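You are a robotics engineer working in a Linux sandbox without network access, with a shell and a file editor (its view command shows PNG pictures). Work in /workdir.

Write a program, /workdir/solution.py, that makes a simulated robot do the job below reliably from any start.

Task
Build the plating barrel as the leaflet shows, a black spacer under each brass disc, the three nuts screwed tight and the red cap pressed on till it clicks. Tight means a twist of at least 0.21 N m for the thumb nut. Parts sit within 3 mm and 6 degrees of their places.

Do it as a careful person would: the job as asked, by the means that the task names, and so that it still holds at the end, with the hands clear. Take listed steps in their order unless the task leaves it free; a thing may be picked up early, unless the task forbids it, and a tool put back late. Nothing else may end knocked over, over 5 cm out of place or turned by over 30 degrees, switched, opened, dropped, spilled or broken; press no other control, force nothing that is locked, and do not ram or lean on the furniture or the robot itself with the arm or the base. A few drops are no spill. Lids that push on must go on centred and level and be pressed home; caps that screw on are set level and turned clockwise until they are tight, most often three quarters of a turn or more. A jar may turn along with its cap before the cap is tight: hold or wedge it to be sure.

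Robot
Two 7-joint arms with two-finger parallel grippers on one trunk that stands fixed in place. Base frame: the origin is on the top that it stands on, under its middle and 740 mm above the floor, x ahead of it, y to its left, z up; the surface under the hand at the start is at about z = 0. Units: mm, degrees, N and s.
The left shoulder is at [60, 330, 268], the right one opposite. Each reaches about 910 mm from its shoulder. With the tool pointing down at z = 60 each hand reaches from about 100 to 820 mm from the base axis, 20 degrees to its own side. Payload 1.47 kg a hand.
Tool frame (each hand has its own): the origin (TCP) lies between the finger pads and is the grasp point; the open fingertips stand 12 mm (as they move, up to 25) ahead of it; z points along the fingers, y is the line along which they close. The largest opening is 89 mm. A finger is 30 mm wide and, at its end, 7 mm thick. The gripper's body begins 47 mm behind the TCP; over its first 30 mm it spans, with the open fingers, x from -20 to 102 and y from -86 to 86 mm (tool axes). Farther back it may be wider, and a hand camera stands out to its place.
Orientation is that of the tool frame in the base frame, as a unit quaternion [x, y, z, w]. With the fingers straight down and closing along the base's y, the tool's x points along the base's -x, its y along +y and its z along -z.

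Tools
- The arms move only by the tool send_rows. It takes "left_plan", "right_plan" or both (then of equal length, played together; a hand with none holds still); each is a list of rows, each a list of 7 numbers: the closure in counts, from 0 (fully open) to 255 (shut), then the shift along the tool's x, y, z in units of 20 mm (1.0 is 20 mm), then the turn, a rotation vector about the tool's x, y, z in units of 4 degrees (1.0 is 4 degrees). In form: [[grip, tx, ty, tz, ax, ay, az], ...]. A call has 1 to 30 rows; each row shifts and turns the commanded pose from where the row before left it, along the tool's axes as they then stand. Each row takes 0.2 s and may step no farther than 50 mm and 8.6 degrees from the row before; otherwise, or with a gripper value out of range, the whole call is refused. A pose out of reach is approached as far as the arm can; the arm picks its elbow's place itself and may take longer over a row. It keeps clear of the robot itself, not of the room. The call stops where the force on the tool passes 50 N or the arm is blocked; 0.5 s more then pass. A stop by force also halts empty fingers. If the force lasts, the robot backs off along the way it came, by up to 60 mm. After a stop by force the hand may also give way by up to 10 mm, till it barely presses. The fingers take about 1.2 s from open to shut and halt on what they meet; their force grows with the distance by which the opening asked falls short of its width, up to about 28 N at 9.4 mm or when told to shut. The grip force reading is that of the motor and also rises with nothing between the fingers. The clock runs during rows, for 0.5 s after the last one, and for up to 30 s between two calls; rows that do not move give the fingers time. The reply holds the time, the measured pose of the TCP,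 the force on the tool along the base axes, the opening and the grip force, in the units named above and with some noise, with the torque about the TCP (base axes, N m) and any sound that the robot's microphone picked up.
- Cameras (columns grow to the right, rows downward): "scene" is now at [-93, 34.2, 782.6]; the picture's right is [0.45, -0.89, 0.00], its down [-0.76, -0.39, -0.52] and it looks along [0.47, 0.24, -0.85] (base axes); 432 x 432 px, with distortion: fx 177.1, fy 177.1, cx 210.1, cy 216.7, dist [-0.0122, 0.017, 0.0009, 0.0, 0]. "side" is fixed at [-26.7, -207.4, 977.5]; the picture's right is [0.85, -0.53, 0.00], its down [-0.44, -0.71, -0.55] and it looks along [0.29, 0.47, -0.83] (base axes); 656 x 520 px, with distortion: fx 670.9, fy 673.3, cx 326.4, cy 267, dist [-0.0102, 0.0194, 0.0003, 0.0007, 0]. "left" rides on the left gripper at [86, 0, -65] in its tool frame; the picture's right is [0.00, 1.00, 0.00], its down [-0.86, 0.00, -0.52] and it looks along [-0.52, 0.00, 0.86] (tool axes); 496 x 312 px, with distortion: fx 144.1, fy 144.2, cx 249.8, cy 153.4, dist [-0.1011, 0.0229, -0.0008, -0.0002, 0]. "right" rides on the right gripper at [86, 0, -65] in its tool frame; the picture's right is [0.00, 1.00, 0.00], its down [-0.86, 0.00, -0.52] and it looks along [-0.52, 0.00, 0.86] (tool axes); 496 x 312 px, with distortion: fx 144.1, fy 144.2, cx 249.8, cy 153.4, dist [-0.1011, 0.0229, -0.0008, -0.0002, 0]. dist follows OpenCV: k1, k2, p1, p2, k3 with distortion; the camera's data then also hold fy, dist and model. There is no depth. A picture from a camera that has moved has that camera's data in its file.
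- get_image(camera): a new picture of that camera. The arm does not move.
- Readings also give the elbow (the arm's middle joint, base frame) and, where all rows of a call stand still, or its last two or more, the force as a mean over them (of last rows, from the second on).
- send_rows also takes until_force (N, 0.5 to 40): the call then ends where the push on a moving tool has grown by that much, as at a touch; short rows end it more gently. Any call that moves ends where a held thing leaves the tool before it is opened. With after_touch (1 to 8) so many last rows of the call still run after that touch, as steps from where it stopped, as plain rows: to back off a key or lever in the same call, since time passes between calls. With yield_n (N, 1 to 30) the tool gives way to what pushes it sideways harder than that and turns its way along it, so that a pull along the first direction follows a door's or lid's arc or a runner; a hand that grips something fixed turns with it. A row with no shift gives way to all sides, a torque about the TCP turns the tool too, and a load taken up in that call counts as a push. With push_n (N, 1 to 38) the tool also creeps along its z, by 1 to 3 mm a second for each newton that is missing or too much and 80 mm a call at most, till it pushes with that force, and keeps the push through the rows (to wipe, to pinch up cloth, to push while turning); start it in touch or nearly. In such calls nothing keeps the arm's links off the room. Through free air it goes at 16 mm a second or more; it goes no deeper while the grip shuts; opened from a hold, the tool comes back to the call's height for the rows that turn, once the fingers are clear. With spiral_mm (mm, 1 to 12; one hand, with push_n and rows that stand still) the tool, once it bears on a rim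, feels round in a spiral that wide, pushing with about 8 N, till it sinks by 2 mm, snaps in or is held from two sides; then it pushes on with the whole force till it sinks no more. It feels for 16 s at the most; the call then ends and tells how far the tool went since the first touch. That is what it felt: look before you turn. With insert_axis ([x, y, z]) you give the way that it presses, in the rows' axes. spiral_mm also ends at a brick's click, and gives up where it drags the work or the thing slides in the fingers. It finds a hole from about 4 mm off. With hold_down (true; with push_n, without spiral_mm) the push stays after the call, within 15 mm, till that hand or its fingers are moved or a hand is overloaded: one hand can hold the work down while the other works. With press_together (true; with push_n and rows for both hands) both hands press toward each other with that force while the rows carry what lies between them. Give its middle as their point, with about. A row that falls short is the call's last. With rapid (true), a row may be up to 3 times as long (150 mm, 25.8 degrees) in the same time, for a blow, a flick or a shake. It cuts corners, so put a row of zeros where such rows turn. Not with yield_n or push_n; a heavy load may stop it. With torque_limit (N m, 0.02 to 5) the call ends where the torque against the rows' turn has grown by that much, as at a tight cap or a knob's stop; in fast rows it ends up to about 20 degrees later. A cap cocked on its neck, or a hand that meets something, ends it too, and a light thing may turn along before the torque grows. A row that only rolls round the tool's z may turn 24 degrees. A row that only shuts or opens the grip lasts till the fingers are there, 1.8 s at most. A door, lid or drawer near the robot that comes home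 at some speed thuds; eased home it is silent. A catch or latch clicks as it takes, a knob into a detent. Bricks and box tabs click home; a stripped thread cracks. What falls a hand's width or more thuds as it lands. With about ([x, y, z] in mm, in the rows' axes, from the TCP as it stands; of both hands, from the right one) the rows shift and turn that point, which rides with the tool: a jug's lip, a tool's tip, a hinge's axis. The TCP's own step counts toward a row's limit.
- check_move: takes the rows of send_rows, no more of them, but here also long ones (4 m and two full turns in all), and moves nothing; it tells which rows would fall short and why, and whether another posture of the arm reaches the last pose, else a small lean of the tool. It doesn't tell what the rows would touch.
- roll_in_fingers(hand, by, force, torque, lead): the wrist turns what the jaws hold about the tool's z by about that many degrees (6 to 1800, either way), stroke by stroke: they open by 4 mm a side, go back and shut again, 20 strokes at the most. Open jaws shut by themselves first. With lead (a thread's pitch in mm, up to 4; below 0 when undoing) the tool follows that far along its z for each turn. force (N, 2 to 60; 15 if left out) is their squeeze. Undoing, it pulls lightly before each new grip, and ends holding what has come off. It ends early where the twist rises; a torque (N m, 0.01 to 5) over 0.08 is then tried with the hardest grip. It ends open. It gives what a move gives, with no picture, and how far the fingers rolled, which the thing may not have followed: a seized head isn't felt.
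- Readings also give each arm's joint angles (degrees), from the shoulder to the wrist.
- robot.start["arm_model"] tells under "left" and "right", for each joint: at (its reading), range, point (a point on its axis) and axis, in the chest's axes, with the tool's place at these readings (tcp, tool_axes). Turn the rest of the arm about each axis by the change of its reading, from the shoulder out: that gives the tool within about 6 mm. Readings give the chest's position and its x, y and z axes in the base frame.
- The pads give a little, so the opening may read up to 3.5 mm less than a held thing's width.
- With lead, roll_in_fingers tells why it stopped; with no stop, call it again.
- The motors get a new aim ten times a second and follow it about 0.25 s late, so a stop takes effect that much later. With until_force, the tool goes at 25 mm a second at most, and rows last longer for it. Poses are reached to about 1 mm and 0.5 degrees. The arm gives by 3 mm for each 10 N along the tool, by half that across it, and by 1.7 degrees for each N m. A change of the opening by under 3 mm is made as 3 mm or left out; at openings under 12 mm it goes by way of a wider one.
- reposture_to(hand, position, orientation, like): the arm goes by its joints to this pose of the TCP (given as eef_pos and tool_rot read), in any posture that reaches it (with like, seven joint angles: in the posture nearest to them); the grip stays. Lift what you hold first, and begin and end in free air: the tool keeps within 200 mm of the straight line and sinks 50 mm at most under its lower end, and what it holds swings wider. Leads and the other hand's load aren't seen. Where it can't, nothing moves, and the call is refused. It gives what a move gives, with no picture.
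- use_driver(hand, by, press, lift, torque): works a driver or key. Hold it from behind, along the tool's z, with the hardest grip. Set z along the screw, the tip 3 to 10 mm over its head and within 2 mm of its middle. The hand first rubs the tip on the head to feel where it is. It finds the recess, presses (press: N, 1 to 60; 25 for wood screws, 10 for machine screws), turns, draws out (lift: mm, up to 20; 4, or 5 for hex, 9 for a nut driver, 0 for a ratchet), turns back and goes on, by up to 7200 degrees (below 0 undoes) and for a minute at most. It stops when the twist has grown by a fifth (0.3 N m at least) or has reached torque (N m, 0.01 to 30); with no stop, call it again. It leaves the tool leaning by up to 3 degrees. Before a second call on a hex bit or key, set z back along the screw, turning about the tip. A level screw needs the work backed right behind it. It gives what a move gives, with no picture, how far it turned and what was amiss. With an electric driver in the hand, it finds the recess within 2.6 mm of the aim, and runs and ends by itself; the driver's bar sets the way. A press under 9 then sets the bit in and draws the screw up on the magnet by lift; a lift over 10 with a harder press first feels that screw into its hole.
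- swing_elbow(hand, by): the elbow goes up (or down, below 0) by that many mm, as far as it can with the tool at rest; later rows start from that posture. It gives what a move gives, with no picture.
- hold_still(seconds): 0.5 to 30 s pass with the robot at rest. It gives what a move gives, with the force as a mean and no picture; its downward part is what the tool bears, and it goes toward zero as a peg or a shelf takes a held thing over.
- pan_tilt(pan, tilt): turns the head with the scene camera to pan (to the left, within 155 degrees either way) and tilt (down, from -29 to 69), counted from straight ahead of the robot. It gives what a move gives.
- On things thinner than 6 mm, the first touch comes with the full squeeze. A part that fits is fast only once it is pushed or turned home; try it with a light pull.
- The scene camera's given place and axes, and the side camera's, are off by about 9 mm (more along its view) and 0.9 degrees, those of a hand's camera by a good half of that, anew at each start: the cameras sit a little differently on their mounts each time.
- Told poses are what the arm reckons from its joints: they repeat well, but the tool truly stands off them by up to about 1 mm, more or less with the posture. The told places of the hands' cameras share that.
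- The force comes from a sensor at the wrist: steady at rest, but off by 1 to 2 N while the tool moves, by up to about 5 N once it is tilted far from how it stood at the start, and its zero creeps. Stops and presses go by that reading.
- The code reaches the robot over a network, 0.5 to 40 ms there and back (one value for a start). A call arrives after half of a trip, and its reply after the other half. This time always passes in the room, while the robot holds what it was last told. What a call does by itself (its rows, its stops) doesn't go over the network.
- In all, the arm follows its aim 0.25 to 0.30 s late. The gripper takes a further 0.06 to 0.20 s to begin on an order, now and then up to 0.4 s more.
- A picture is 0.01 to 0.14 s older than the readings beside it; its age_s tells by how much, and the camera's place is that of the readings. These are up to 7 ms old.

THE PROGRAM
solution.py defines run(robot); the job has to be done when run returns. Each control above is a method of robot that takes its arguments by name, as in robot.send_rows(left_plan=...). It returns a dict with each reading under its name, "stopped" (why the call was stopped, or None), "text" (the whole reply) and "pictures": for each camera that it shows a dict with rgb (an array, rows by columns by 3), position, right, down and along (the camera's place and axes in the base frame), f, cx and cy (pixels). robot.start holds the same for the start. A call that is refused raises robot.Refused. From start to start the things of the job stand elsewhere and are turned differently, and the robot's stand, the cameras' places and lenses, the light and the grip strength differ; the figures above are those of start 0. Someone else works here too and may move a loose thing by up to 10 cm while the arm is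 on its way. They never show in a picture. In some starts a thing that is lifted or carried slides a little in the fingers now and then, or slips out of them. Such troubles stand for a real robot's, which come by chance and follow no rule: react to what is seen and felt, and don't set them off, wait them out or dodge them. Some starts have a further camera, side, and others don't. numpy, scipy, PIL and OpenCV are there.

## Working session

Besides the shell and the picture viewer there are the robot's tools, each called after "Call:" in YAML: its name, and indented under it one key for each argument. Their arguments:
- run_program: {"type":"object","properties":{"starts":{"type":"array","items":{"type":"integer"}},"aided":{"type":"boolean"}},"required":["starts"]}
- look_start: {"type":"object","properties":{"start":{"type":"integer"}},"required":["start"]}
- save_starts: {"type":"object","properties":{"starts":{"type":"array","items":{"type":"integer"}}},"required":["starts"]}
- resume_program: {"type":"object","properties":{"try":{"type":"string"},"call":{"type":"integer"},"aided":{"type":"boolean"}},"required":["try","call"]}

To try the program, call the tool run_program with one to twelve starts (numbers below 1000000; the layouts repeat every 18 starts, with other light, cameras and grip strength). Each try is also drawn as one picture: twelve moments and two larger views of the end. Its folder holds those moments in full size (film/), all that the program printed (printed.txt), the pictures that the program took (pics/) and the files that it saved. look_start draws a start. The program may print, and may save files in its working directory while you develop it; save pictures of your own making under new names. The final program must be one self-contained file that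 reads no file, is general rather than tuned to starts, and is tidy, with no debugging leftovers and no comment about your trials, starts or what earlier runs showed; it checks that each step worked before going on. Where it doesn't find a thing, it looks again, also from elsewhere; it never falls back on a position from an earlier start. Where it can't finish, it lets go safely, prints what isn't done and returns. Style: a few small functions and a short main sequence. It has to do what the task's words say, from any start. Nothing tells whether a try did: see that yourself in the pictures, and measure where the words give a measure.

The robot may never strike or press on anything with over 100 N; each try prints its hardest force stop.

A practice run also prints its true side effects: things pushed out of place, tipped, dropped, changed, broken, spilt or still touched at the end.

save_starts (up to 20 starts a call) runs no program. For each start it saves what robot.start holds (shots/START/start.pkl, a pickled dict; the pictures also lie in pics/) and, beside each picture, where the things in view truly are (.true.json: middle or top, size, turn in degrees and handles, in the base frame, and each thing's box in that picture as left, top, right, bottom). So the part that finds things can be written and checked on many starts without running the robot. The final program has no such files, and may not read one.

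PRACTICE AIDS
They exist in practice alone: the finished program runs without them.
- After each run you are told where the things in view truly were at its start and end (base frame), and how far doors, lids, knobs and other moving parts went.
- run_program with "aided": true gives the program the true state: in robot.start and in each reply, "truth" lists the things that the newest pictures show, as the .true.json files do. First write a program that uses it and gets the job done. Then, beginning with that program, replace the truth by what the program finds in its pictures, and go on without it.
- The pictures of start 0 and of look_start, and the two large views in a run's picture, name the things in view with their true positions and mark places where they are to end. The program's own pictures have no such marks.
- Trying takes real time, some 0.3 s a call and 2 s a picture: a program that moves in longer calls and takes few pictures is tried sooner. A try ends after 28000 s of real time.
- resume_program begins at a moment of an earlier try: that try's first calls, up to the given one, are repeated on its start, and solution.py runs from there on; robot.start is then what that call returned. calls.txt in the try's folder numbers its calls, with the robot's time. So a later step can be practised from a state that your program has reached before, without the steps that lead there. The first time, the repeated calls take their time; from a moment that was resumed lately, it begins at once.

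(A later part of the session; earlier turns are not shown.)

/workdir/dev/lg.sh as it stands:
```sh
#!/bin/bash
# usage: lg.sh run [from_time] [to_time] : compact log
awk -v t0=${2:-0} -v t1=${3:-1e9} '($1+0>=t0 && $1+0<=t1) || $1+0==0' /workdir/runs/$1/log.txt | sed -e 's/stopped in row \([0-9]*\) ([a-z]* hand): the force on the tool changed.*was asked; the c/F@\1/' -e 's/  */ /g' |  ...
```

Call:
run_program:
  starts: [0,1,2,3,4,6,7,8,9,11,14,15]
  aided: true

```text
start 0: the program ran to its end; ended at 807 s after 510 calls; force stops 7, the hardest at 50 N; side effects: none; picture: runs/042_start0/film.png
truly, at the start (base frame, mm): barrel gear wheel middle [300.0, 238.0, 65.0], turned -91.0 degrees; punched panel middle [197.0, 415.0, 53.0], turned -77.0 degrees; punched panel middle [230.0, 423.0, 53.0], turned -77.0 degrees; punched panel middle [263.0, 431.0, 53.0], turned -77.0 degrees; punched panel middle [296.0, 438.0, 53.0], turned -77.0 degrees; punched panel middle [329.0, 446.0, 53.0], turned -77.0 degrees; punched panel middle [363.0, 454.0, 53.0], turned -77.0 degrees; contact rod middle [350.0, 55.0, 74.0], turned -90.0 degrees; spacer middle [432.0, 322.0, 8.0], turned -93.0 degrees; contact disc middle [429.0, 268.0, 4.0], turned -123.0 degrees; spacer middle [447.0, 171.0, 8.0], turned 116.0 degrees; contact disc middle [288.0, -1.0, 22.0], turned -90.0 degrees; spacer middle [170.0, 223.0, 8.0], turned -7.0 degrees; contact disc middle [288.0, -57.0, 22.0], turned -90.0 degrees; end plate middle [237.0, 614.0, 12.0], turned 161.0 degrees; bearing bush middle [161.0, 284.0, 11.0], turned -16.0 degrees
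truly, at the end (base frame, mm): barrel gear wheel middle [300.0, 238.0, 65.0], turned -91.0 degrees; punched panel middle [197.0, 415.0, 53.0], turned -77.0 degrees; punched panel middle [290.0, 519.0, 8.0], turned 86.0 degrees; punched panel middle [263.0, 431.0, 53.0], turned -77.0 degrees; punched panel middle [296.0, 438.0, 53.0], turned -77.0 degrees; punched panel middle [329.0, 446.0, 53.0], turned -77.0 degrees; punched panel middle [363.0, 454.0, 53.0], turned -77.0 degrees; contact rod middle [300.0, 238.0, 82.0], turned -61.0 degrees; spacer middle [432.0, 322.0, 8.0], turned -93.0 degrees; contact disc middle [429.0, 268.0, 4.0], turned -123.0 degrees; spacer middle [300.0, 238.0, 38.0], turned 175.0 degrees; contact disc middle [254.0, -4.0, 22.0], turned -73.0 degrees; spacer middle [170.0, 223.0, 8.0], turned -7.0 degrees; contact disc middle [300.0, 238.0, 50.0], turned -62.0 degrees; end plate middle [237.0, 614.0, 12.0], turned 162.0 degrees; bearing bush middle [161.0, 284.0, 11.0], turned -16.0 degrees
ok () 64
Trouble: the panel is not where it should be.
FAIL (30,) a panel cannot be stood up 424
Trouble: the spacer is not where it should be.
ok ('spacer', 30) 126
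Trouble: the disc is not where it should be.
ok ('disc', 46) 120

start 1: the program ran to its end; ended at 890 s after 535 calls; force stops 0; side effects: none; picture: runs/042_start1/film.png
truly, at the start (base frame, mm): barrel gear wheel middle [316.0, 316.0, 65.0], turned -81.0 degrees; punched panel middle [112.0, 481.0, 53.0], turned -69.0 degrees; punched panel middle [144.0, 493.0, 53.0], turned -69.0 degrees; punched panel middle [176.0, 506.0, 53.0], turned -69.0 degrees; punched panel middle [207.0, 518.0, 53.0], turned -69.0 degrees; punched panel middle [239.0, 530.0, 53.0], turned -69.0 degrees; punched panel middle [271.0, 542.0, 53.0], turned -69.0 degrees; contact rod middle [358.0, 166.0, 74.0], turned -87.0 degrees; spacer middle [131.0, 199.0, 8.0], turned 72.0 degrees; contact disc middle [181.0, 243.0, 4.0], turned -173.0 degrees; spacer middle [183.0, 294.0, 8.0], turned -100.0 degrees; contact disc middle [299.0, 107.0, 22.0], turned -87.0 degrees; spacer middle [196.0, 337.0, 8.0], turned -59.0 degrees; contact disc middle [302.0, 51.0, 22.0], turned -87.0 degrees; end plate middle [168.0, 697.0, 12.0], turned -6.0 degrees; bearing bush middle [448.0, 141.0, 11.0], turned 116.0 degrees
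truly, at the end (base frame, mm): barrel gear wheel middle [316.0, 316.0, 65.0], turned -81.0 degrees; punched panel middle [112.0, 481.0, 53.0], turned -69.0 degrees; punched panel middle [144.0, 493.0, 53.0], turned -69.0 degrees; punched panel middle [283.0, 356.0, 61.0], turned -141.0 degrees; punched panel middle [207.0, 518.0, 53.0], turned -68.0 degrees; punched panel middle [264.0, 307.0, 61.0], turned 99.0 degrees; punched panel middle [203.0, 715.0, 34.0], turned 32.0 degrees; contact rod middle [316.0, 315.0, 82.0], turned -66.0 degrees; spacer middle [315.0, 315.0, 38.0], turned 58.0 degrees; contact disc middle [181.0, 243.0, 4.0], turned -173.0 degrees; spacer middle [183.0, 294.0, 8.0], turned -100.0 degrees; contact disc middle [299.0, 107.0, 22.0], turned -90.0 degrees; spacer middle [196.0, 337.0, 8.0], turned -59.0 degrees; contact disc middle [316.0, 316.0, 50.0], turned -15.0 degrees; end plate middle [168.0, 697.0, 12.0], turned -6.0 degrees; bearing bush middle [448.0, 141.0, 11.0], turned 116.0 degrees
ok () 63
Trouble: the panel is not where it should be.
ok (30,) 117
Trouble: the panel is not where it should be.
ok (90,) 63
Trouble: the panel is not where it should be.
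FAIL (150,) a panel is nowhere to be seen 209
Trouble: the spacer is not where it should be.
ok ('spacer', 30) 239
Trouble: the disc is not where it should be.
ok ('disc', 46) 123

start 2: the program ran to its end; ended at 696 s after 441 calls; force stops 0; side effects: pb spacer1 on the floor; picture: runs/042_start2/film.png
truly, at the start (base frame, mm): barrel gear wheel middle [308.0, 171.0, 65.0], turned -89.0 degrees; punched panel middle [230.0, 310.0, 53.0], turned -90.0 degrees; punched panel middle [264.0, 310.0, 53.0], turned -90.0 degrees; punched panel middle [298.0, 310.0, 53.0], turned -90.0 degrees; punched panel middle [332.0, 310.0, 53.0], turned -90.0 degrees; punched panel middle [366.0, 310.0, 53.0], turned -90.0 degrees; punched panel middle [400.0, 310.0, 53.0], turned -90.0 degrees; contact rod middle [387.0, -49.0, 74.0], turned -94.0 degrees; spacer middle [410.0, 58.0, 8.0], turned 163.0 degrees; contact disc middle [163.0, 238.0, 4.0], turned -114.0 degrees; spacer middle [192.0, 36.0, 8.0], turned 2.0 degrees; contact disc middle [146.0, 60.0, 4.0], turned 120.0 degrees; spacer middle [175.0, 159.0, 8.0], turned -74.0 degrees; contact disc middle [317.0, -156.0, 22.0], turned -94.0 degrees; end plate middle [328.0, 487.0, 12.0], turned 26.0 degrees; bearing bush middle [425.0, 112.0, 11.0], turned 94.0 degrees
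truly, at the end (base frame, mm): barrel gear wheel middle [308.0, 171.0, 65.0], turned -89.0 degrees; punched panel middle [230.0, 310.0, 53.0], turned -90.0 degrees; punched panel middle [344.0, 383.0, 3.0], turned -85.0 degrees; punched panel middle [300.0, 310.0, 53.0], turned -90.0 degrees; punched panel middle [332.0, 310.0, 53.0], turned -90.0 degrees; punched panel middle [366.0, 310.0, 53.0], turned -90.0 degrees; punched panel middle [400.0, 310.0, 53.0], turned -90.0 degrees; contact rod middle [308.0, 171.0, 82.0], turned -76.0 degrees; spacer middle [308.0, 171.0, 38.0], turned 158.0 degrees; contact disc middle [163.0, 238.0, 4.0], turned -114.0 degrees; spacer middle [301.0, -102.0, -732.0], turned 21.0 degrees; contact disc middle [191.0, 110.0, 4.0], turned 113.0 degrees; spacer middle [175.0, 159.0, 8.0], turned -74.0 degrees; contact disc middle [308.0, 170.0, 50.0], turned -62.0 degrees; end plate middle [328.0, 487.0, 12.0], turned 26.0 degrees; bearing bush middle [425.0, 112.0, 11.0], turned 94.0 degrees
ok () 63
Trouble: the panel is not where it should be.
Trouble: the lying panel is not where it should be.
FAIL (30,) a panel lies where the hands cannot get at it 136
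Trouble: the spacer is not where it should be.
Trouble: the spacer is not where it should be.
ok ('spacer', 30) 294
Trouble: the disc is not where it should be.
ok ('disc', 46) 129

start 3: the program ran to its end; ended at 974 s after 664 calls; force stops 0; side effects: none; picture: runs/042_start3/film.png
truly, at the start (base frame, mm): barrel gear wheel middle [278.0, 36.0, 65.0], turned -88.0 degrees; punched panel middle [190.0, 251.0, 53.0], turned -107.0 degrees; punched panel middle [222.0, 241.0, 53.0], turned -107.0 degrees; punched panel middle [255.0, 231.0, 53.0], turned -107.0 degrees; punched panel middle [287.0, 221.0, 53.0], turned -107.0 degrees; punched panel middle [320.0, 211.0, 53.0], turned -107.0 degrees; punched panel middle [352.0, 201.0, 53.0], turned -107.0 degrees; contact rod middle [380.0, -170.0, 74.0], turned -101.0 degrees; spacer middle [396.0, -33.0, 8.0], turned 174.0 degrees; contact disc middle [465.0, -294.0, 4.0], turned -76.0 degrees; spacer middle [163.0, 44.0, 8.0], turned 34.0 degrees; contact disc middle [147.0, -177.0, 4.0], turned 19.0 degrees; spacer middle [236.0, -256.0, 26.0], turned -101.0 degrees; contact disc middle [409.0, 31.0, 4.0], turned -171.0 degrees; end plate middle [317.0, 432.0, 12.0], turned -47.0 degrees; bearing bush middle [498.0, -182.0, 11.0], turned 174.0 degrees
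truly, at the end (base frame, mm): barrel gear wheel middle [279.0, 38.0, 65.0], turned -88.0 degrees; punched panel middle [191.0, 251.0, 53.0], turned -107.0 degrees; punched panel middle [252.0, 83.0, 61.0], turned 32.0 degrees; punched panel middle [227.0, 37.0, 61.0], turned -88.0 degrees; punched panel middle [287.0, 222.0, 53.0], turned -107.0 degrees; punched panel middle [255.0, -7.0, 61.0], turned -28.0 degrees; punched panel middle [307.0, -5.0, 61.0], turned -148.0 degrees; contact rod middle [280.0, 39.0, 82.0], turned -103.0 degrees; spacer middle [280.0, 39.0, 38.0], turned 83.0 degrees; contact disc middle [280.0, 38.0, 50.0], turned 164.0 degrees; spacer middle [163.0, 44.0, 8.0], turned 34.0 degrees; contact disc middle [147.0, -177.0, 4.0], turned 19.0 degrees; spacer middle [236.0, -256.0, 26.0], turned -101.0 degrees; contact disc middle [409.0, 31.0, 4.0], turned -171.0 degrees; end plate middle [317.0, 433.0, 12.0], turned -47.0 degrees; bearing bush middle [498.0, -182.0, 11.0], turned 174.0 degrees
ok () 64
Trouble: the panel is not where it should be.
Trouble: the panel is not where it should be.
Trouble: the panel is not where it should be.
Trouble: the panel is not where it should be.
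ok (30,) 317
Trouble: the panel is not where it should be.
ok (90,) 65
Trouble: the panel is not where it should be.
ok (150,) 64
Trouble: the panel is not where it should be.
ok (210,) 61
Trouble: the spacer is not where it should be.
ok ('spacer', 30) 128
Trouble: the disc is not where it should be.
Trouble: the disc is not where it should be.
ok ('disc', 46) 197

start 4: the program ran to its end; ended at 865 s after 592 calls; force stops 2, the hardest at 50 N; side effects: none; picture: runs/042_start4/film.png
truly, at the start (base frame, mm): barrel gear wheel middle [290.0, 40.0, 65.0], turned -90.0 degrees; punched panel middle [172.0, 209.0, 53.0], turned -84.0 degrees; punched panel middle [206.0, 212.0, 53.0], turned -84.0 degrees; punched panel middle [240.0, 216.0, 53.0], turned -84.0 degrees; punched panel middle [274.0, 220.0, 53.0], turned -84.0 degrees; punched panel middle [308.0, 223.0, 53.0], turned -84.0 degrees; punched panel middle [341.0, 227.0, 53.0], turned -84.0 degrees; contact rod middle [374.0, -138.0, 74.0], turned -92.0 degrees; spacer middle [131.0, 39.0, 8.0], turned 73.0 degrees; contact disc middle [421.0, -45.0, 4.0], turned 73.0 degrees; spacer middle [184.0, -26.0, 8.0], turned 159.0 degrees; contact disc middle [459.0, -311.0, 4.0], turned -21.0 degrees; spacer middle [246.0, -246.0, 26.0], turned -92.0 degrees; contact disc middle [308.0, -248.0, 22.0], turned -92.0 degrees; end plate middle [273.0, 399.0, 12.0], turned 63.0 degrees; bearing bush middle [94.0, -33.0, 11.0], turned 124.0 degrees
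truly, at the end (base frame, mm): barrel gear wheel middle [290.0, 40.0, 65.0], turned -90.0 degrees; punched panel middle [254.0, 140.0, 3.0], turned -61.0 degrees; punched panel middle [265.0, 85.0, 61.0], turned 30.0 degrees; punched panel middle [238.0, 40.0, 61.0], turned -90.0 degrees; punched panel middle [273.0, 221.0, 53.0], turned -85.0 degrees; punched panel middle [308.0, 223.0, 53.0], turned -85.0 degrees; punched panel middle [342.0, 226.0, 53.0], turned -85.0 degrees; contact rod middle [290.0, 40.0, 82.0], turned -77.0 degrees; spacer middle [290.0, 40.0, 38.0], turned 43.0 degrees; contact disc middle [290.0, 39.0, 50.0], turned 97.0 degrees; spacer middle [184.0, -26.0, 8.0], turned 159.0 degrees; contact disc middle [461.0, -316.0, 4.0], turned -22.0 degrees; spacer middle [246.0, -246.0, 26.0], turned -92.0 degrees; contact disc middle [308.0, -248.0, 22.0], turned -92.0 degrees; end plate middle [273.0, 399.0, 12.0], turned 63.0 degrees; bearing bush middle [94.0, -33.0, 11.0], turned 124.0 degrees
ok () 64
Trouble: the panel is not where it should be.
ok (30,) 288
Trouble: the panel is not where it should be.
Trouble: the panel will not go in.
ok (90,) 118
Trouble: the panel is not where it should be.
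Trouble: the lying panel is not where it should be.
FAIL (150,) a panel lies where the hands cannot get at it 77
Trouble: the spacer is not where it should be.
ok ('spacer', 30) 126
Trouble: the disc is not where it should be.
ok ('disc', 46) 116

start 6: the program ran to its end; ended at 623 s after 396 calls; force stops 0; side effects: none; picture: runs/042_start6/film.png
truly, at the start (base frame, mm): barrel gear wheel middle [245.0, 95.0, 65.0], turned -93.0 degrees; punched panel middle [181.0, 251.0, 53.0], turned -86.0 degrees; punched panel middle [215.0, 253.0, 53.0], turned -86.0 degrees; punched panel middle [249.0, 256.0, 53.0], turned -86.0 degrees; punched panel middle [282.0, 258.0, 53.0], turned -86.0 degrees; punched panel middle [316.0, 261.0, 53.0], turned -86.0 degrees; punched panel middle [350.0, 264.0, 53.0], turned -86.0 degrees; contact rod middle [318.0, -89.0, 74.0], turned -91.0 degrees; spacer middle [104.0, -81.0, 8.0], turned 108.0 degrees; contact disc middle [423.0, -180.0, 4.0], turned -142.0 degrees; spacer middle [101.0, 145.0, 8.0], turned 155.0 degrees; contact disc middle [256.0, -145.0, 22.0], turned -91.0 degrees; spacer middle [97.0, -224.0, 8.0], turned -26.0 degrees; contact disc middle [383.0, 15.0, 4.0], turned 115.0 degrees; end plate middle [360.0, 472.0, 12.0], turned -62.0 degrees; bearing bush middle [391.0, -84.0, 11.0], turned -157.0 degrees
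truly, at the end (base frame, mm): barrel gear wheel middle [246.0, 93.0, 65.0], turned -94.0 degrees; punched panel middle [181.0, 251.0, 53.0], turned -86.0 degrees; punched panel middle [215.0, 253.0, 53.0], turned -86.0 degrees; punched panel middle [285.0, 175.0, 16.0], turned 23.0 degrees; punched panel middle [283.0, 258.0, 53.0], turned -86.0 degrees; punched panel middle [317.0, 260.0, 53.0], turned -86.0 degrees; punched panel middle [350.0, 261.0, 53.0], turned -86.0 degrees; contact rod middle [246.0, 93.0, 82.0], turned -79.0 degrees; spacer middle [246.0, 93.0, 38.0], turned 152.0 degrees; contact disc middle [423.0, -180.0, 4.0], turned -142.0 degrees; spacer middle [101.0, 145.0, 8.0], turned 155.0 degrees; contact disc middle [247.0, -35.0, 4.0], turned -96.0 degrees; spacer middle [97.0, -224.0, 8.0], turned -26.0 degrees; contact disc middle [246.0, 93.0, 50.0], turned 111.0 degrees; end plate middle [360.0, 472.0, 12.0], turned -62.0 degrees; bearing bush middle [391.0, -84.0, 11.0], turned -157.0 degrees
ok () 62
Trouble: the panel is not where it should be.
FAIL (30,) a panel lies where the hands cannot get at it 99
Trouble: the spacer is not where it should be.
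ok ('spacer', 30) 268
Trouble: the disc is not where it should be.
ok ('disc', 46) 119

start 7: the program ran to its end; ended at 986 s after 623 calls; force stops 1, the hardest at 50 N; side effects: none; picture: runs/042_start7/film.png
truly, at the start (base frame, mm): barrel gear wheel middle [194.0, 47.0, 65.0], turned 119.0 degrees; punched panel middle [244.0, 208.0, 53.0], turned -87.0 degrees; punched panel middle [278.0, 209.0, 53.0], turned -87.0 degrees; punched panel middle [312.0, 211.0, 53.0], turned -87.0 degrees; punched panel middle [345.0, 213.0, 53.0], turned -87.0 degrees; punched panel middle [379.0, 215.0, 53.0], turned -87.0 degrees; punched panel middle [413.0, 217.0, 53.0], turned -87.0 degrees; contact rod middle [363.0, -121.0, 74.0], turned -93.0 degrees; spacer middle [425.0, -156.0, 8.0], turned 99.0 degrees; contact disc middle [414.0, -18.0, 4.0], turned -111.0 degrees; spacer middle [152.0, -127.0, 8.0], turned -9.0 degrees; contact disc middle [476.0, -247.0, 4.0], turned 152.0 degrees; spacer middle [426.0, -94.0, 8.0], turned -163.0 degrees; contact disc middle [461.0, -310.0, 4.0], turned -132.0 degrees; end plate middle [364.0, 376.0, 12.0], turned 57.0 degrees; bearing bush middle [150.0, -221.0, 11.0], turned -3.0 degrees
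truly, at the end (base frame, mm): barrel gear wheel middle [194.0, 47.0, 65.0], turned 119.0 degrees; punched panel middle [392.0, 213.0, 3.0], turned 62.0 degrees; punched panel middle [347.0, 237.0, 45.0], turned 62.0 degrees; punched panel middle [337.0, 34.0, 45.0], turned 1.0 degrees; punched panel middle [302.0, 161.0, 53.0], turned 28.0 degrees; punched panel middle [287.0, 189.0, 53.0], turned 28.0 degrees; punched panel middle [271.0, 221.0, 53.0], turned 28.0 degrees; contact rod middle [193.0, 48.0, 82.0], turned -91.0 degrees; spacer middle [194.0, 48.0, 38.0], turned -179.0 degrees; contact disc middle [414.0, -18.0, 4.0], turned -111.0 degrees; spacer middle [139.0, -95.0, 8.0], turned 173.0 degrees; contact disc middle [476.0, -247.0, 4.0], turned 152.0 degrees; spacer middle [426.0, -94.0, 8.0], turned -163.0 degrees; contact disc middle [194.0, 47.0, 50.0], turned -145.0 degrees; end plate middle [364.0, 376.0, 12.0], turned 57.0 degrees; bearing bush middle [150.0, -221.0, 11.0], turned -3.0 degrees
ok () 64
Trouble: the panel is not where it should be.
Trouble: the lying panel is not where it should be.
Trouble: the lying panel will not go home.
Trouble: the panel will not go in.
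Trouble: the panel is not where it should be.
FAIL (30,) a panel lies where the hands cannot get at it 386
Trouble: the spacer is not where it should be.
ok ('spacer', 30) 258
Trouble: the disc is not where it should be.
Trouble: the disc is not where it should be.
ok ('disc', 46) 202

start 8: the program ran to its end; ended at 849 s after 555 calls; force stops 0; side effects: none; picture: runs/042_start8/film.png
truly, at the start (base frame, mm): barrel gear wheel middle [280.0, 144.0, 65.0], turned 6.0 degrees; punched panel middle [231.0, 290.0, 53.0], turned -86.0 degrees; punched panel middle [265.0, 293.0, 53.0], turned -86.0 degrees; punched panel middle [299.0, 295.0, 53.0], turned -86.0 degrees; punched panel middle [333.0, 298.0, 53.0], turned -86.0 degrees; punched panel middle [367.0, 300.0, 53.0], turned -86.0 degrees; punched panel middle [401.0, 303.0, 53.0], turned -86.0 degrees; contact rod middle [297.0, -29.0, 74.0], turned -76.0 degrees; spacer middle [423.0, -45.0, 8.0], turned -100.0 degrees; contact disc middle [142.0, 157.0, 4.0], turned -131.0 degrees; spacer middle [439.0, -143.0, 8.0], turned 55.0 degrees; contact disc middle [250.0, -99.0, 22.0], turned -76.0 degrees; spacer middle [428.0, 47.0, 8.0], turned -172.0 degrees; contact disc middle [263.0, -153.0, 22.0], turned -76.0 degrees; end plate middle [508.0, 462.0, 12.0], turned -44.0 degrees; bearing bush middle [310.0, -84.0, 17.0], turned -76.0 degrees
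truly, at the end (base frame, mm): barrel gear wheel middle [280.0, 143.0, 65.0], turned 6.0 degrees; punched panel middle [231.0, 290.0, 53.0], turned -85.0 degrees; punched panel middle [265.0, 294.0, 53.0], turned 95.0 degrees; punched panel middle [274.0, 195.0, 61.0], turned 6.0 degrees; punched panel middle [330.0, 299.0, 53.0], turned 95.0 degrees; punched panel middle [232.0, 164.0, 61.0], turned -114.0 degrees; punched panel middle [276.0, 236.0, 13.0], turned 96.0 degrees; contact rod middle [280.0, 144.0, 82.0], turned -55.0 degrees; spacer middle [423.0, -45.0, 8.0], turned -108.0 degrees; contact disc middle [142.0, 157.0, 4.0], turned -131.0 degrees; spacer middle [439.0, -143.0, 8.0], turned 55.0 degrees; contact disc middle [250.0, -99.0, 22.0], turned -76.0 degrees; spacer middle [280.0, 143.0, 38.0], turned -147.0 degrees; contact disc middle [280.0, 144.0, 50.0], turned 60.0 degrees; end plate middle [508.0, 462.0, 12.0], turned -44.0 degrees; bearing bush middle [310.0, -84.0, 17.0], turned -76.0 degrees
ok () 63
Trouble: the panel is not where it should be.
ok (30,) 199
Trouble: the panel is not where it should be.
ok (90,) 206
Trouble: the panel is not where it should be.
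FAIL (150,) a panel lies where the hands cannot get at it 45
Trouble: the spacer is not where it should be.
ok ('spacer', 30) 128
Trouble: the disc is not where it should be.
ok ('disc', 46) 132

start 9: the program ran to its end; ended at 949 s after 633 calls; force stops 0; side effects: none; picture: runs/042_start9/film.png
truly, at the start (base frame, mm): barrel gear wheel middle [241.0, 252.0, 65.0], turned 95.0 degrees; punched panel middle [180.0, 413.0, 53.0], turned -84.0 degrees; punched panel middle [213.0, 416.0, 53.0], turned -84.0 degrees; punched panel middle [247.0, 420.0, 53.0], turned -84.0 degrees; punched panel middle [281.0, 423.0, 53.0], turned -84.0 degrees; punched panel middle [315.0, 427.0, 53.0], turned -84.0 degrees; punched panel middle [349.0, 430.0, 53.0], turned -84.0 degrees; contact rod middle [352.0, 52.0, 74.0], turned -90.0 degrees; spacer middle [443.0, 82.0, 8.0], turned -35.0 degrees; contact disc middle [151.0, 94.0, 4.0], turned 55.0 degrees; spacer middle [137.0, 36.0, 8.0], turned 5.0 degrees; contact disc middle [432.0, 128.0, 4.0], turned 94.0 degrees; spacer middle [229.0, -61.0, 26.0], turned -90.0 degrees; contact disc middle [380.0, 219.0, 4.0], turned 82.0 degrees; end plate middle [310.0, 610.0, 12.0], turned -114.0 degrees; bearing bush middle [335.0, 127.0, 11.0], turned 99.0 degrees
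truly, at the end (base frame, mm): barrel gear wheel middle [241.0, 252.0, 65.0], turned 95.0 degrees; punched panel middle [-25.0, 651.0, 3.0], turned -154.0 degrees; punched panel middle [223.0, 509.0, 45.0], turned 180.0 degrees; punched panel middle [253.0, 420.0, 53.0], turned -83.0 degrees; punched panel middle [286.0, 423.0, 53.0], turned -83.0 degrees; punched panel middle [320.0, 429.0, 53.0], turned -83.0 degrees; punched panel middle [354.0, 433.0, 53.0], turned -83.0 degrees; contact rod middle [241.0, 252.0, 82.0], turned -134.0 degrees; spacer middle [443.0, 82.0, 8.0], turned -35.0 degrees; contact disc middle [151.0, 94.0, 4.0], turned 55.0 degrees; spacer middle [151.0, 17.0, 8.0], turned 71.0 degrees; contact disc middle [432.0, 128.0, 4.0], turned 94.0 degrees; spacer middle [240.0, 252.0, 38.0], turned -55.0 degrees; contact disc middle [380.0, 219.0, 4.0], turned 82.0 degrees; end plate middle [310.0, 610.0, 12.0], turned -114.0 degrees; bearing bush middle [335.0, 127.0, 11.0], turned 99.0 degrees
Trouble: the rod is not where it should be.
ok () 153
Trouble: the panel is not where it should be.
Trouble: the panel is not where it should be.
Trouble: the panel will not go in.
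Trouble: the lying panel is not where it should be.
Trouble: the lying panel is not where it should be.
Trouble: the lying panel is not where it should be.
Trouble: the lying panel is not where it should be.
Trouble: the lying panel is not where it should be.
Trouble: the panel is not where it should be.
Trouble: the panel is not where it should be.
FAIL (30,) the panel is not where it should be 597
Trouble: the spacer is not where it should be.
ok ('spacer', 30) 127

start 11: the program ran to its end; ended at 959 s after 588 calls; force stops 1, the hardest at 50 N; side effects: none; picture: runs/042_start11/film.png
truly, at the start (base frame, mm): barrel gear wheel middle [223.0, 48.0, 65.0], turned 1.0 degrees; punched panel middle [266.0, 217.0, 53.0], turned -92.0 degrees; punched panel middle [300.0, 215.0, 53.0], turned -92.0 degrees; punched panel middle [334.0, 214.0, 53.0], turned -92.0 degrees; punched panel middle [368.0, 212.0, 53.0], turned -92.0 degrees; punched panel middle [402.0, 211.0, 53.0], turned -92.0 degrees; punched panel middle [436.0, 210.0, 53.0], turned -92.0 degrees; contact rod middle [367.0, -126.0, 74.0], turned -90.0 degrees; spacer middle [432.0, -63.0, 8.0], turned 135.0 degrees; contact disc middle [475.0, -230.0, 4.0], turned -145.0 degrees; spacer middle [352.0, -389.0, 8.0], turned -149.0 degrees; contact disc middle [350.0, -52.0, 4.0], turned -165.0 degrees; spacer middle [149.0, -248.0, 8.0], turned -172.0 degrees; contact disc middle [305.0, -238.0, 22.0], turned -90.0 degrees; end plate middle [322.0, 412.0, 12.0], turned -78.0 degrees; bearing bush middle [429.0, 81.0, 11.0], turned -157.0 degrees
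truly, at the end (base frame, mm): barrel gear wheel middle [223.0, 47.0, 65.0], turned 2.0 degrees; punched panel middle [267.0, 39.0, 61.0], turned -75.0 degrees; punched panel middle [221.0, 100.0, 61.0], turned 2.0 degrees; punched panel middle [177.0, 72.0, 61.0], turned -118.0 degrees; punched panel middle [367.0, 212.0, 53.0], turned -92.0 degrees; punched panel middle [401.0, 211.0, 53.0], turned -92.0 degrees; punched panel middle [435.0, 207.0, 53.0], turned -92.0 degrees; contact rod middle [223.0, 48.0, 82.0], turned -89.0 degrees; spacer middle [223.0, 47.0, 38.0], turned 173.0 degrees; contact disc middle [475.0, -230.0, 4.0], turned -145.0 degrees; spacer middle [348.0, -410.0, 8.0], turned -149.0 degrees; contact disc middle [350.0, -52.0, 4.0], turned -165.0 degrees; spacer middle [149.0, -248.0, 8.0], turned -172.0 degrees; contact disc middle [305.0, -238.0, 22.0], turned -90.0 degrees; end plate middle [322.0, 412.0, 12.0], turned -78.0 degrees; bearing bush middle [429.0, 81.0, 11.0], turned -157.0 degrees
ok () 63
Trouble: the panel is not where it should be.
Trouble: the panel is not where it should be.
ok (30,) 363
Trouble: the panel is not where it should be.
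ok (90,) 106
Trouble: the panel is not where it should be.
FAIL (150,) a panel is nowhere to be seen 201
Trouble: the spacer is not where it should be.
ok ('spacer', 30) 149

start 14: the program ran to its end; ended at 848 s after 509 calls; force stops 0; side effects: fan was pushed out of place; picture: runs/042_start14/film.png
truly, at the start (base frame, mm): barrel gear wheel middle [293.0, -160.0, 65.0], turned -91.0 degrees; punched panel middle [121.0, -22.0, 53.0], turned -88.0 degrees; punched panel middle [155.0, -21.0, 53.0], turned -88.0 degrees; punched panel middle [189.0, -19.0, 53.0], turned -88.0 degrees; punched panel middle [223.0, -18.0, 53.0], turned -88.0 degrees; punched panel middle [257.0, -17.0, 53.0], turned -88.0 degrees; punched panel middle [291.0, -16.0, 53.0], turned -88.0 degrees; contact rod middle [340.0, -348.0, 74.0], turned -83.0 degrees; spacer middle [429.0, -78.0, 8.0], turned -94.0 degrees; contact disc middle [147.0, -118.0, 4.0], turned 50.0 degrees; spacer middle [140.0, -249.0, 8.0], turned 104.0 degrees; contact disc middle [285.0, -411.0, 22.0], turned -83.0 degrees; spacer middle [238.0, -271.0, 8.0], turned -67.0 degrees; contact disc middle [292.0, -467.0, 22.0], turned -83.0 degrees; end plate middle [249.0, 203.0, 12.0], turned 112.0 degrees; bearing bush middle [437.0, -123.0, 11.0], turned -10.0 degrees
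truly, at the end (base frame, mm): barrel gear wheel middle [293.0, -160.0, 65.0], turned -91.0 degrees; punched panel middle [268.0, -114.0, 61.0], turned -151.0 degrees; punched panel middle [155.0, -194.0, 3.0], turned 39.0 degrees; punched panel middle [190.0, -19.0, 53.0], turned -88.0 degrees; punched panel middle [224.0, -18.0, 53.0], turned -88.0 degrees; punched panel middle [258.0, -17.0, 53.0], turned -88.0 degrees; punched panel middle [292.0, -16.0, 53.0], turned -88.0 degrees; contact rod middle [293.0, -160.0, 82.0], turned -45.0 degrees; spacer middle [293.0, -160.0, 38.0], turned 138.0 degrees; contact disc middle [169.0, -113.0, 4.0], turned 41.0 degrees; spacer middle [140.0, -249.0, 8.0], turned 104.0 degrees; contact disc middle [285.0, -411.0, 22.0], turned -83.0 degrees; spacer middle [238.0, -271.0, 8.0], turned -67.0 degrees; contact disc middle [293.0, -160.0, 50.0], turned 17.0 degrees; end plate middle [249.0, 203.0, 12.0], turned 112.0 degrees; bearing bush middle [437.0, -123.0, 11.0], turned -10.0 degrees
ok () 68
Trouble: the panel is not where it should be.
ok (30,) 165
Trouble: the panel is not where it should be.
Trouble: the lying panel is not where it should be.
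FAIL (90,) a panel is nowhere to be seen 260
Trouble: the spacer is not where it should be.
ok ('spacer', 30) 150
Trouble: the disc is not where it should be.
ok ('disc', 46) 125

start 15: the program ran to its end; ended at 432 s after 274 calls; force stops 0; side effects: none; picture: runs/042_start15/film.png
truly, at the start (base frame, mm): barrel gear wheel middle [264.0, 252.0, 65.0], turned -106.0 degrees; punched panel middle [217.0, 425.0, 53.0], turned -93.0 degrees; punched panel middle [251.0, 424.0, 53.0], turned -93.0 degrees; punched panel middle [285.0, 422.0, 53.0], turned -93.0 degrees; punched panel middle [319.0, 420.0, 53.0], turned -93.0 degrees; punched panel middle [352.0, 418.0, 53.0], turned -93.0 degrees; punched panel middle [386.0, 417.0, 53.0], turned -93.0 degrees; contact rod middle [367.0, 42.0, 74.0], turned -90.0 degrees; spacer middle [134.0, 188.0, 8.0], turned 158.0 degrees; contact disc middle [305.0, 42.0, 22.0], turned -90.0 degrees; spacer middle [426.0, 269.0, 8.0], turned 143.0 degrees; contact disc middle [145.0, 9.0, 4.0], turned 68.0 degrees; spacer middle [387.0, 135.0, 8.0], turned -169.0 degrees; contact disc middle [457.0, -63.0, 4.0], turned 38.0 degrees; end plate middle [232.0, 612.0, 12.0], turned 126.0 degrees; bearing bush middle [525.0, 31.0, 11.0], turned 169.0 degrees
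truly, at the end (base frame, mm): barrel gear wheel middle [264.0, 252.0, 65.0], turned -106.0 degrees; punched panel middle [283.0, 359.0, 3.0], turned -95.0 degrees; punched panel middle [250.0, 424.0, 53.0], turned -93.0 degrees; punched panel middle [284.0, 422.0, 53.0], turned -93.0 degrees; punched panel middle [318.0, 420.0, 53.0], turned -93.0 degrees; punched panel middle [352.0, 418.0, 53.0], turned -93.0 degrees; punched panel middle [386.0, 417.0, 53.0], turned -93.0 degrees; contact rod middle [264.0, 252.0, 82.0], turned -62.0 degrees; spacer middle [134.0, 188.0, 8.0], turned 158.0 degrees; contact disc middle [264.0, 252.0, 50.0], turned -73.0 degrees; spacer middle [264.0, 251.0, 38.0], turned 156.0 degrees; contact disc middle [217.0, 161.0, 4.0], turned 77.0 degrees; spacer middle [449.0, 138.0, 8.0], turned -14.0 degrees; contact disc middle [457.0, -63.0, 4.0], turned 38.0 degrees; end plate middle [232.0, 612.0, 12.0], turned 126.0 degrees; bearing bush middle [525.0, 31.0, 11.0], turned 169.0 degrees
ok () 62
Trouble: the panel is not where it should be.
FAIL (30,) a panel lies where the hands cannot get at it 49
Trouble: the spacer is not where it should be.
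ok ('spacer', 30) 139
Trouble: the disc is not where it should be.
ok ('disc', 46) 104
```

```bash
cd /workdir; cat > dev/pl.sh <<'E'
#!/bin/bash
# panel recovery log
/workdir/dev/lg.sh $1 ${2:-0} ${3:-1e9} 175 | grep -E "DROPPED|SPOT|DRAW|ASIDE|TROUBLE|GIVEUP|hover|held|!|FOUND|JUDGE|refused|short" | sed -e 's/ T \[[^]]*\]//' -e "s/'//g"
E
chmod +x dev/pl.sh; dev/pl.sh 042_start0 135 560; echo; dev/pl.sh 042_start15 130 190
```

```text
 135.6 #80 hover panel l [228 423 8] h=102 lean=0 cost=4.3
 144.9 #88 DROPPED panel [229.8 418.2 62.8 104.2] [230.2 422.5 164.7]
 147.2 #90 TROUBLE the panel is not where it should be [g, pick, check, __init__]
 160.4 #102 SPOT pics26-31 [285.3 520.4 8.9] up [17 98 1] yaw -10 score 2.11 true [284. 522. 9. 80. 86.]
 177.4 #114 SPOT pics26-37 [285.2 520.3 9.3] up [ 5 99 1] yaw 170 score 3.99 true [284. 522. 9. 80. 86.]
 187.4 #116 hover lying panel l [317 528 12] h=90 lean=0 cost=0.9
 194.4 #119 ! l [318. 529.5 32.1] F [ 0. -0.3 0.1] op 0.0 FORCE
 195.5 #120 ! l [325. 530.7 31.4] F [ 0.1 -0.5 0.7] op 0.0 stopped in row 3 (left hand): the force on the tool passed its limit at 50 N (the readings are 
 197.2 #121 DRAW [125.6 33.6 0. ]
 212.2 #133 SPOT pics38-43 [285.4 519.7 7.7] up [ 5 99 8] yaw -8 score 1.67 true [285. 521. 9. 80. 86.]
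 230.1 #145 SPOT pics38-49 [285.7 519.8 8.3] up [ 3 99 5] yaw -9 score 3.54 true [285. 521. 9. 80. 86.]
 239.4 #147 hover lying panel l [317 529 8] h=90 lean=0 cost=0.9
 246.3 #150 ! l [317.8 529.6 32.5] F [-0.1 -0.4 0.6] op 0.0 FORCE
 247.9 #151 ! l [335.8 532.9 29.6] F [-0.2 -0.1 0.6] op 0.0 stopped in row 6 (left hand): the force on the tool passed its limit at 50 N (the readings ar
 249.6 #152 DRAW [125.6 33.6 0. ]
 264.6 #164 SPOT pics50-55 [287.2 520.1 7.4] up [ 6 99 7] yaw 173 score 1.68 true [287. 521. 8. 82. 86.]
 282.5 #176 SPOT pics50-61 [287.5 520.1 7.9] up [ 2 99 5] yaw -7 score 3.55 true [287. 521. 8. 82. 86.]
 289.7 #178 hover lying panel l [318 530 8] h=90 lean=0 cost=0.9
 296.6 #181 ! l [319. 530.9 32.8] F [ 0. -0.2 0.4] op 0.0 FORCE
 297.4 #182 ! l [319.7 530.7 32.5] F [-0.1 -0.6 1.4] op 0.0 stopped in row 2 (left hand): the force on the tool passed its limit at 50 N (the readings are
 299.2 #183 DRAW [96.6 25.9 0. ]
 312.8 #195 SPOT pics62-67 [287.5 520. 8.1] up [ 7 99 6] yaw 173 score 1.72 true [287. 521. 8. 82. 86.]
 330.4 #207 SPOT pics62-73 [287.3 519.7 7.9] up [ 1 99 3] yaw 173 score 3.60 true [287. 521. 8. 82. 86.]
 338.7 #209 hover lying panel l [318 530 9] h=90 lean=0 cost=0.9
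 345.6 #212 ! l [318.8 531.5 32.5] F [-0.1 -0.4 1. ] op 0.0 FORCE
 352.1 #214 DRAW [96.6 25.9 0. ]
 365.1 #226 SPOT pics74-79 [288.6 520.7 7.1] up [ 5 99 6] yaw -6 score 1.71 true [288. 521. 8. 83. 87.]
 381.9 #238 SPOT pics74-85 [289. 520.5 8. ] up [ 2 99 4] yaw 175 score 3.58 true [288. 521. 8. 83. 87.]
 388.1 #240 hover lying panel l [320 531 8] h=90 lean=0 cost=0.9
 395.0 #243 ! l [321.2 531.5 32.2] F [-0.1 -0.3 0.6] op 0.0 FORCE
 396.1 #244 ! l [328.1 533. 31.1] F [-0.4 0.1 1.4] op 0.0 stopped in row 3 (left hand): the force on the tool passed its limit at 50 N (the readings are 
 397.8 #245 DRAW [96.6 25.9 0. ]
 413.0 #257 SPOT pics86-91 [289. 519.8 7.2] up [ 4 99 7] yaw -5 score 1.72 true [289. 521. 8. 84. 87.]
 430.6 #269 SPOT pics86-97 [289.1 519.5 7.3] up [ 1 99 4] yaw 175 score 3.60 true [289. 521. 8. 84. 87.]
 438.0 #271 hover lying panel l [320 530 8] h=90 lean=0 cost=1.1
 444.9 #274 ! l [319.9 531.1 32.3] F [-0.2 -0.4 1.3] op 0.0 FORCE
 446.3 #275 ! l [332.6 534.2 30.5] F [0. 0. 0.4] op 0.0 stopped in row 5 (left hand): the force on the tool passed its limit at 50 N (the readings are fr
 448.2 #276 DRAW [96.6 25.9 0. ]
 464.1 #288 SPOT pics98-103 [289.3 519.1 7.2] up [ 5 99 7] yaw 175 score 1.72 true [289. 520. 8. 84. 87.]
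 481.9 #300 SPOT pics98-109 [289.5 519.2 8.1] up [ 1 99 2] yaw 176 score 3.61 true [289. 520. 8. 84. 87.]
 494.7 #302 hover lying panel l [320 531 9] h=90 lean=0 cost=0.9
 501.7 #305 ! l [321.9 530.3 32.2] F [ 0. -0.2 0.9] op 0.0 FORCE
 502.6 #306 ! l [325.4 531.2 31.6] F [-0.2 -0.2 0.7] op 0.0 stopped in row 3 (left hand): the force on the tool passed its limit at 50 N (the readings ar
 504.4 #307 DRAW [96.6 25.9 0. ]
 519.7 #319 SPOT pics110-115 [289.3 518.5 6.6] up [ 4 99 6] yaw 176 score 1.70 true [289. 520. 8. 85. 87.]
 537.5 #331 SPOT pics110-121 [289.8 518.5 7.8] up [ 0 99 5] yaw -4 score 3.60 true [289. 520. 8. 85. 87.]
 546.2 #333 hover lying panel l [320 530 8] h=90 lean=0 cost=0.9
 553.1 #336 ! l [319.8 530.8 32.5] F [-0.2 -0.3 0.6] op 0.0 FORCE
 554.2 #337 ! l [327.4 534.1 31.2] F [-0.2 -0.3 0.6] op 0.0 stopped in row 3 (left hand): the force on the tool passed its limit at 50 N (the readings are
 555.9 #338 DRAW [96.6 25.9 0. ]
 555.9 #338 GIVEUP a panel cannot be stood up

 136.2 #81 hover panel l [215 426 7] h=87 lean=0 cost=3.7
 147.1 #89 ! l [253.7 287.9 290.6] F [-0.1 -0.2 -0.2] op 10.8 thud 
 147.1 #89 DROPPED panel [215.6 426.3 189.8 87. ] [253.7 287.9 290.6]
 148.9 #91 TROUBLE the panel is not where it should be [g, pick, check, __init__]
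 163.6 #103 SPOT pics26-31 [282.6 359.5 6. ] up [14 98 0] yaw 175 score 1.28 true [283. 359. 3. -95. 90.]
 181.5 #115 SPOT pics26-37 [282.7 360. 4.9] up [ 6 99 1] yaw 174 score 2.53 true [283. 359. 3. -95. 90.]
 181.5 #115 GIVEUP a panel lies where the hands cannot get at it
```

```bash
cd /workdir && for s in 0 1 2 3 4 6 7 8 9 11 14; do echo == $s; dev/pl.sh 042_start$s | grep -B4 -A1 DRAW | grep -vE "^--" | cut -c1-140 | head -$([ $s = 0 ] && echo 0 || echo 40); done; grep -E "#(119|120) " runs/042_start0/moves.txt | cut -c1-400
```

```text
== 0
== 1
== 2
== 3
== 4
 175.1 #115 SPOT pics26-37 [220.3 130.2 4. ] up [ 1 99 2] yaw 60 score 3.14 true [219. 129. 3. 151. 90.]
 187.7 #117 hover lying panel l [208 137 6] h=-120 lean=0 cost=6.4
 194.6 #120 ! l [208. 137.3 29.3] F [0.4 0. 0.6] op 0.0 FORCE
 195.7 #121 ! l [203. 134.3 29.6] F [ 0.5 -0.1 -0.4] op 0.0 stopped in row 3 (left hand): the force on the tool passed its limit at 50 N (th
 197.5 #122 DRAW [-67.6 -18.1 0. ]
 210.2 #131 refused reposture_to it found no way there; nothing moved
 236.6 #150 SPOT pics38-48 [216.7 126.8 4.8] up [ 4 99 2] yaw 61 score 3.34 true [215. 125. 3. 151. 90.]
 247.7 #152 hover lying panel l [204 133 6] h=-150 lean=0 cost=5.5
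 254.7 #155 ! l [205.7 133.3 29.3] F [ 0.6 -0.2 0.3] op 0.0 FORCE
 256.4 #156 ! l [187.2 127.3 29.4] F [-0.1 0.3 0.1] op 0.0 stopped in row 6 (left hand): the force on the tool passed its limit at 50 N (the
 258.1 #157 DRAW [-67.6 -18.1 0. ]
 272.6 #166 refused reposture_to it found no way there; nothing moved
 276.4 #170 SPOT pics49-53 [201.4 120.8 5.1] up [ 8 99 0] yaw 61 score 1.69 true [200. 118. 3. 151. 90.]
 283.1 #172 hover lying panel r [189 127 6] h=30 lean=0 cost=4.9
 291.3 #175 ! r [189. 127.1 28.9] F [ 0.5 -0.2 0.4] op 0.0 FORCE
 297.7 #177 DRAW [-100. 0. 0.]
 302.9 #183 refused reposture_to it found no way there; nothing moved
== 6
 157.3 #104 SPOT pics26-31 [268.8 179.3 33.6] up [75 59 27] yaw 100 score 1.22 true [269. 178. 35. -14. 75.]
 173.8 #116 SPOT pics26-37 [268.8 179.4 34.9] up [77 56 26] yaw 101 score 2.28 true [269. 178. 35. -14. 75.]
 184.8 #118 hover lying panel l [254 209 40] h=90 lean=0 cost=3.4
 190.6 #121 ! l [254.9 208.9 77.6] F [-0.4 0.4 0.7] op 0.0 FORCE
 198.1 #123 DRAW [125.6 -33.6 0. ]
 212.7 #135 SPOT pics38-43 [285.7 176.7 17.1] up [28 95 11] yaw -66 score 1.58 true [285. 175. 16. 23. 79.]
== 7
== 8
== 9
 379.3 #239 TROUBLE the panel is not where it should be [set_aside, enter, check, __init__]
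 396.0 #252 SPOT pics67-72 [169.1 424.9 34.9] up [ 7 99 8] yaw -104 score 1.96 true [169. 424. 35. -14. 90.]
 403.2 #254 hover lying panel l [189 450 33] h=-30 lean=0 cost=9.2
 410.6 #257 ! l [189.7 450.2 61.1] F [-0.3 0.1 1.1] op 0.0 FORCE
 416.9 #259 DRAW [-50. 86.6 0. ]
 428.3 #271 SPOT pics73-78 [160.7 484.5 20.6] up [11 96 25] yaw 82 score 2.08 true [160. 485. 19. -6. 70.]
== 11
 160.7 #102 SPOT pics26-31 [295.6 125.5 13.6] up [15 98 4] yaw -42 score 2.35 true [295. 122. 10. 48. 90.]
 178.3 #114 SPOT pics26-37 [295.9 125.2 13.2] up [16 98 0] yaw 138 score 4.33 true [295. 122. 10. 48. 90.]
 190.1 #116 hover lying panel l [327 115 13] h=-60 lean=0 cost=5.6
 197.2 #119 ! l [328.1 115.3 33.2] F [-0.1 -0.2 0.7] op 0.0 FORCE
 202.3 #121 DRAW [70. 0. 0.]
 215.2 #133 SPOT pics38-43 [298.9 126.6 6.1] up [ 6 99 4] yaw 133 score 1.81 true [297. 124. 3. 45. 90.]
 232.3 #145 SPOT pics38-49 [298.8 126.7 6. ] up [ 7 99 3] yaw -47 score 3.62 true [297. 124. 3. 45. 90.]
 242.5 #147 hover lying panel l [329 114 6] h=-60 lean=0 cost=4.8
 249.6 #150 ! l [329.9 114.3 29.2] F [-0.3 0. 1. ] op 0.0 FORCE
 251.0 #151 ! l [340.3 107.8 29. ] F [-0.3 0. 0.8] op 0.0 stopped in row 5 (left hand): the force on the tool passed its limit at 50 N (the 
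 252.7 #152 DRAW [ 60.6 -35. 0. ]
 264.2 #164 SPOT pics50-55 [308.8 119.7 4.6] up [ 3 99 2] yaw -46 score 1.74 true [307. 118. 3. 45. 90.]
 272.2 #166 hover lying panel l [339 107 5] h=-60 lean=0 cost=2.0
 279.1 #169 ! l [340.3 107.9 29. ] F [ 0. -0.1 0.7] op 0.0 FORCE
 284.3 #171 DRAW [ 49.5 -49.5 0. ]
 296.6 #183 SPOT pics56-61 [349.7 79.5 2.9] up [ 0 99 0] yaw -45 score 1.66 true [349. 77. 3. 45. 90.]
== 14
 194.4 #119 send l [318.  529.5  32.1] F [ 0.  -0.3  0.1] T [0.04, -0.01, 0.01] op 0.0 22.9 {'until_force': 3}  FORCE
 195.5 #120 send l [325.  530.7  31.4] F [ 0.1 -0.5  0.7] T [0.05, -0.03, 0.0] op 0.0 0.1 {'push_n': 6}  stopped in row 3 (left hand): the force on the tool passed its limit at 50 N (the readings are from after the stop); the
```

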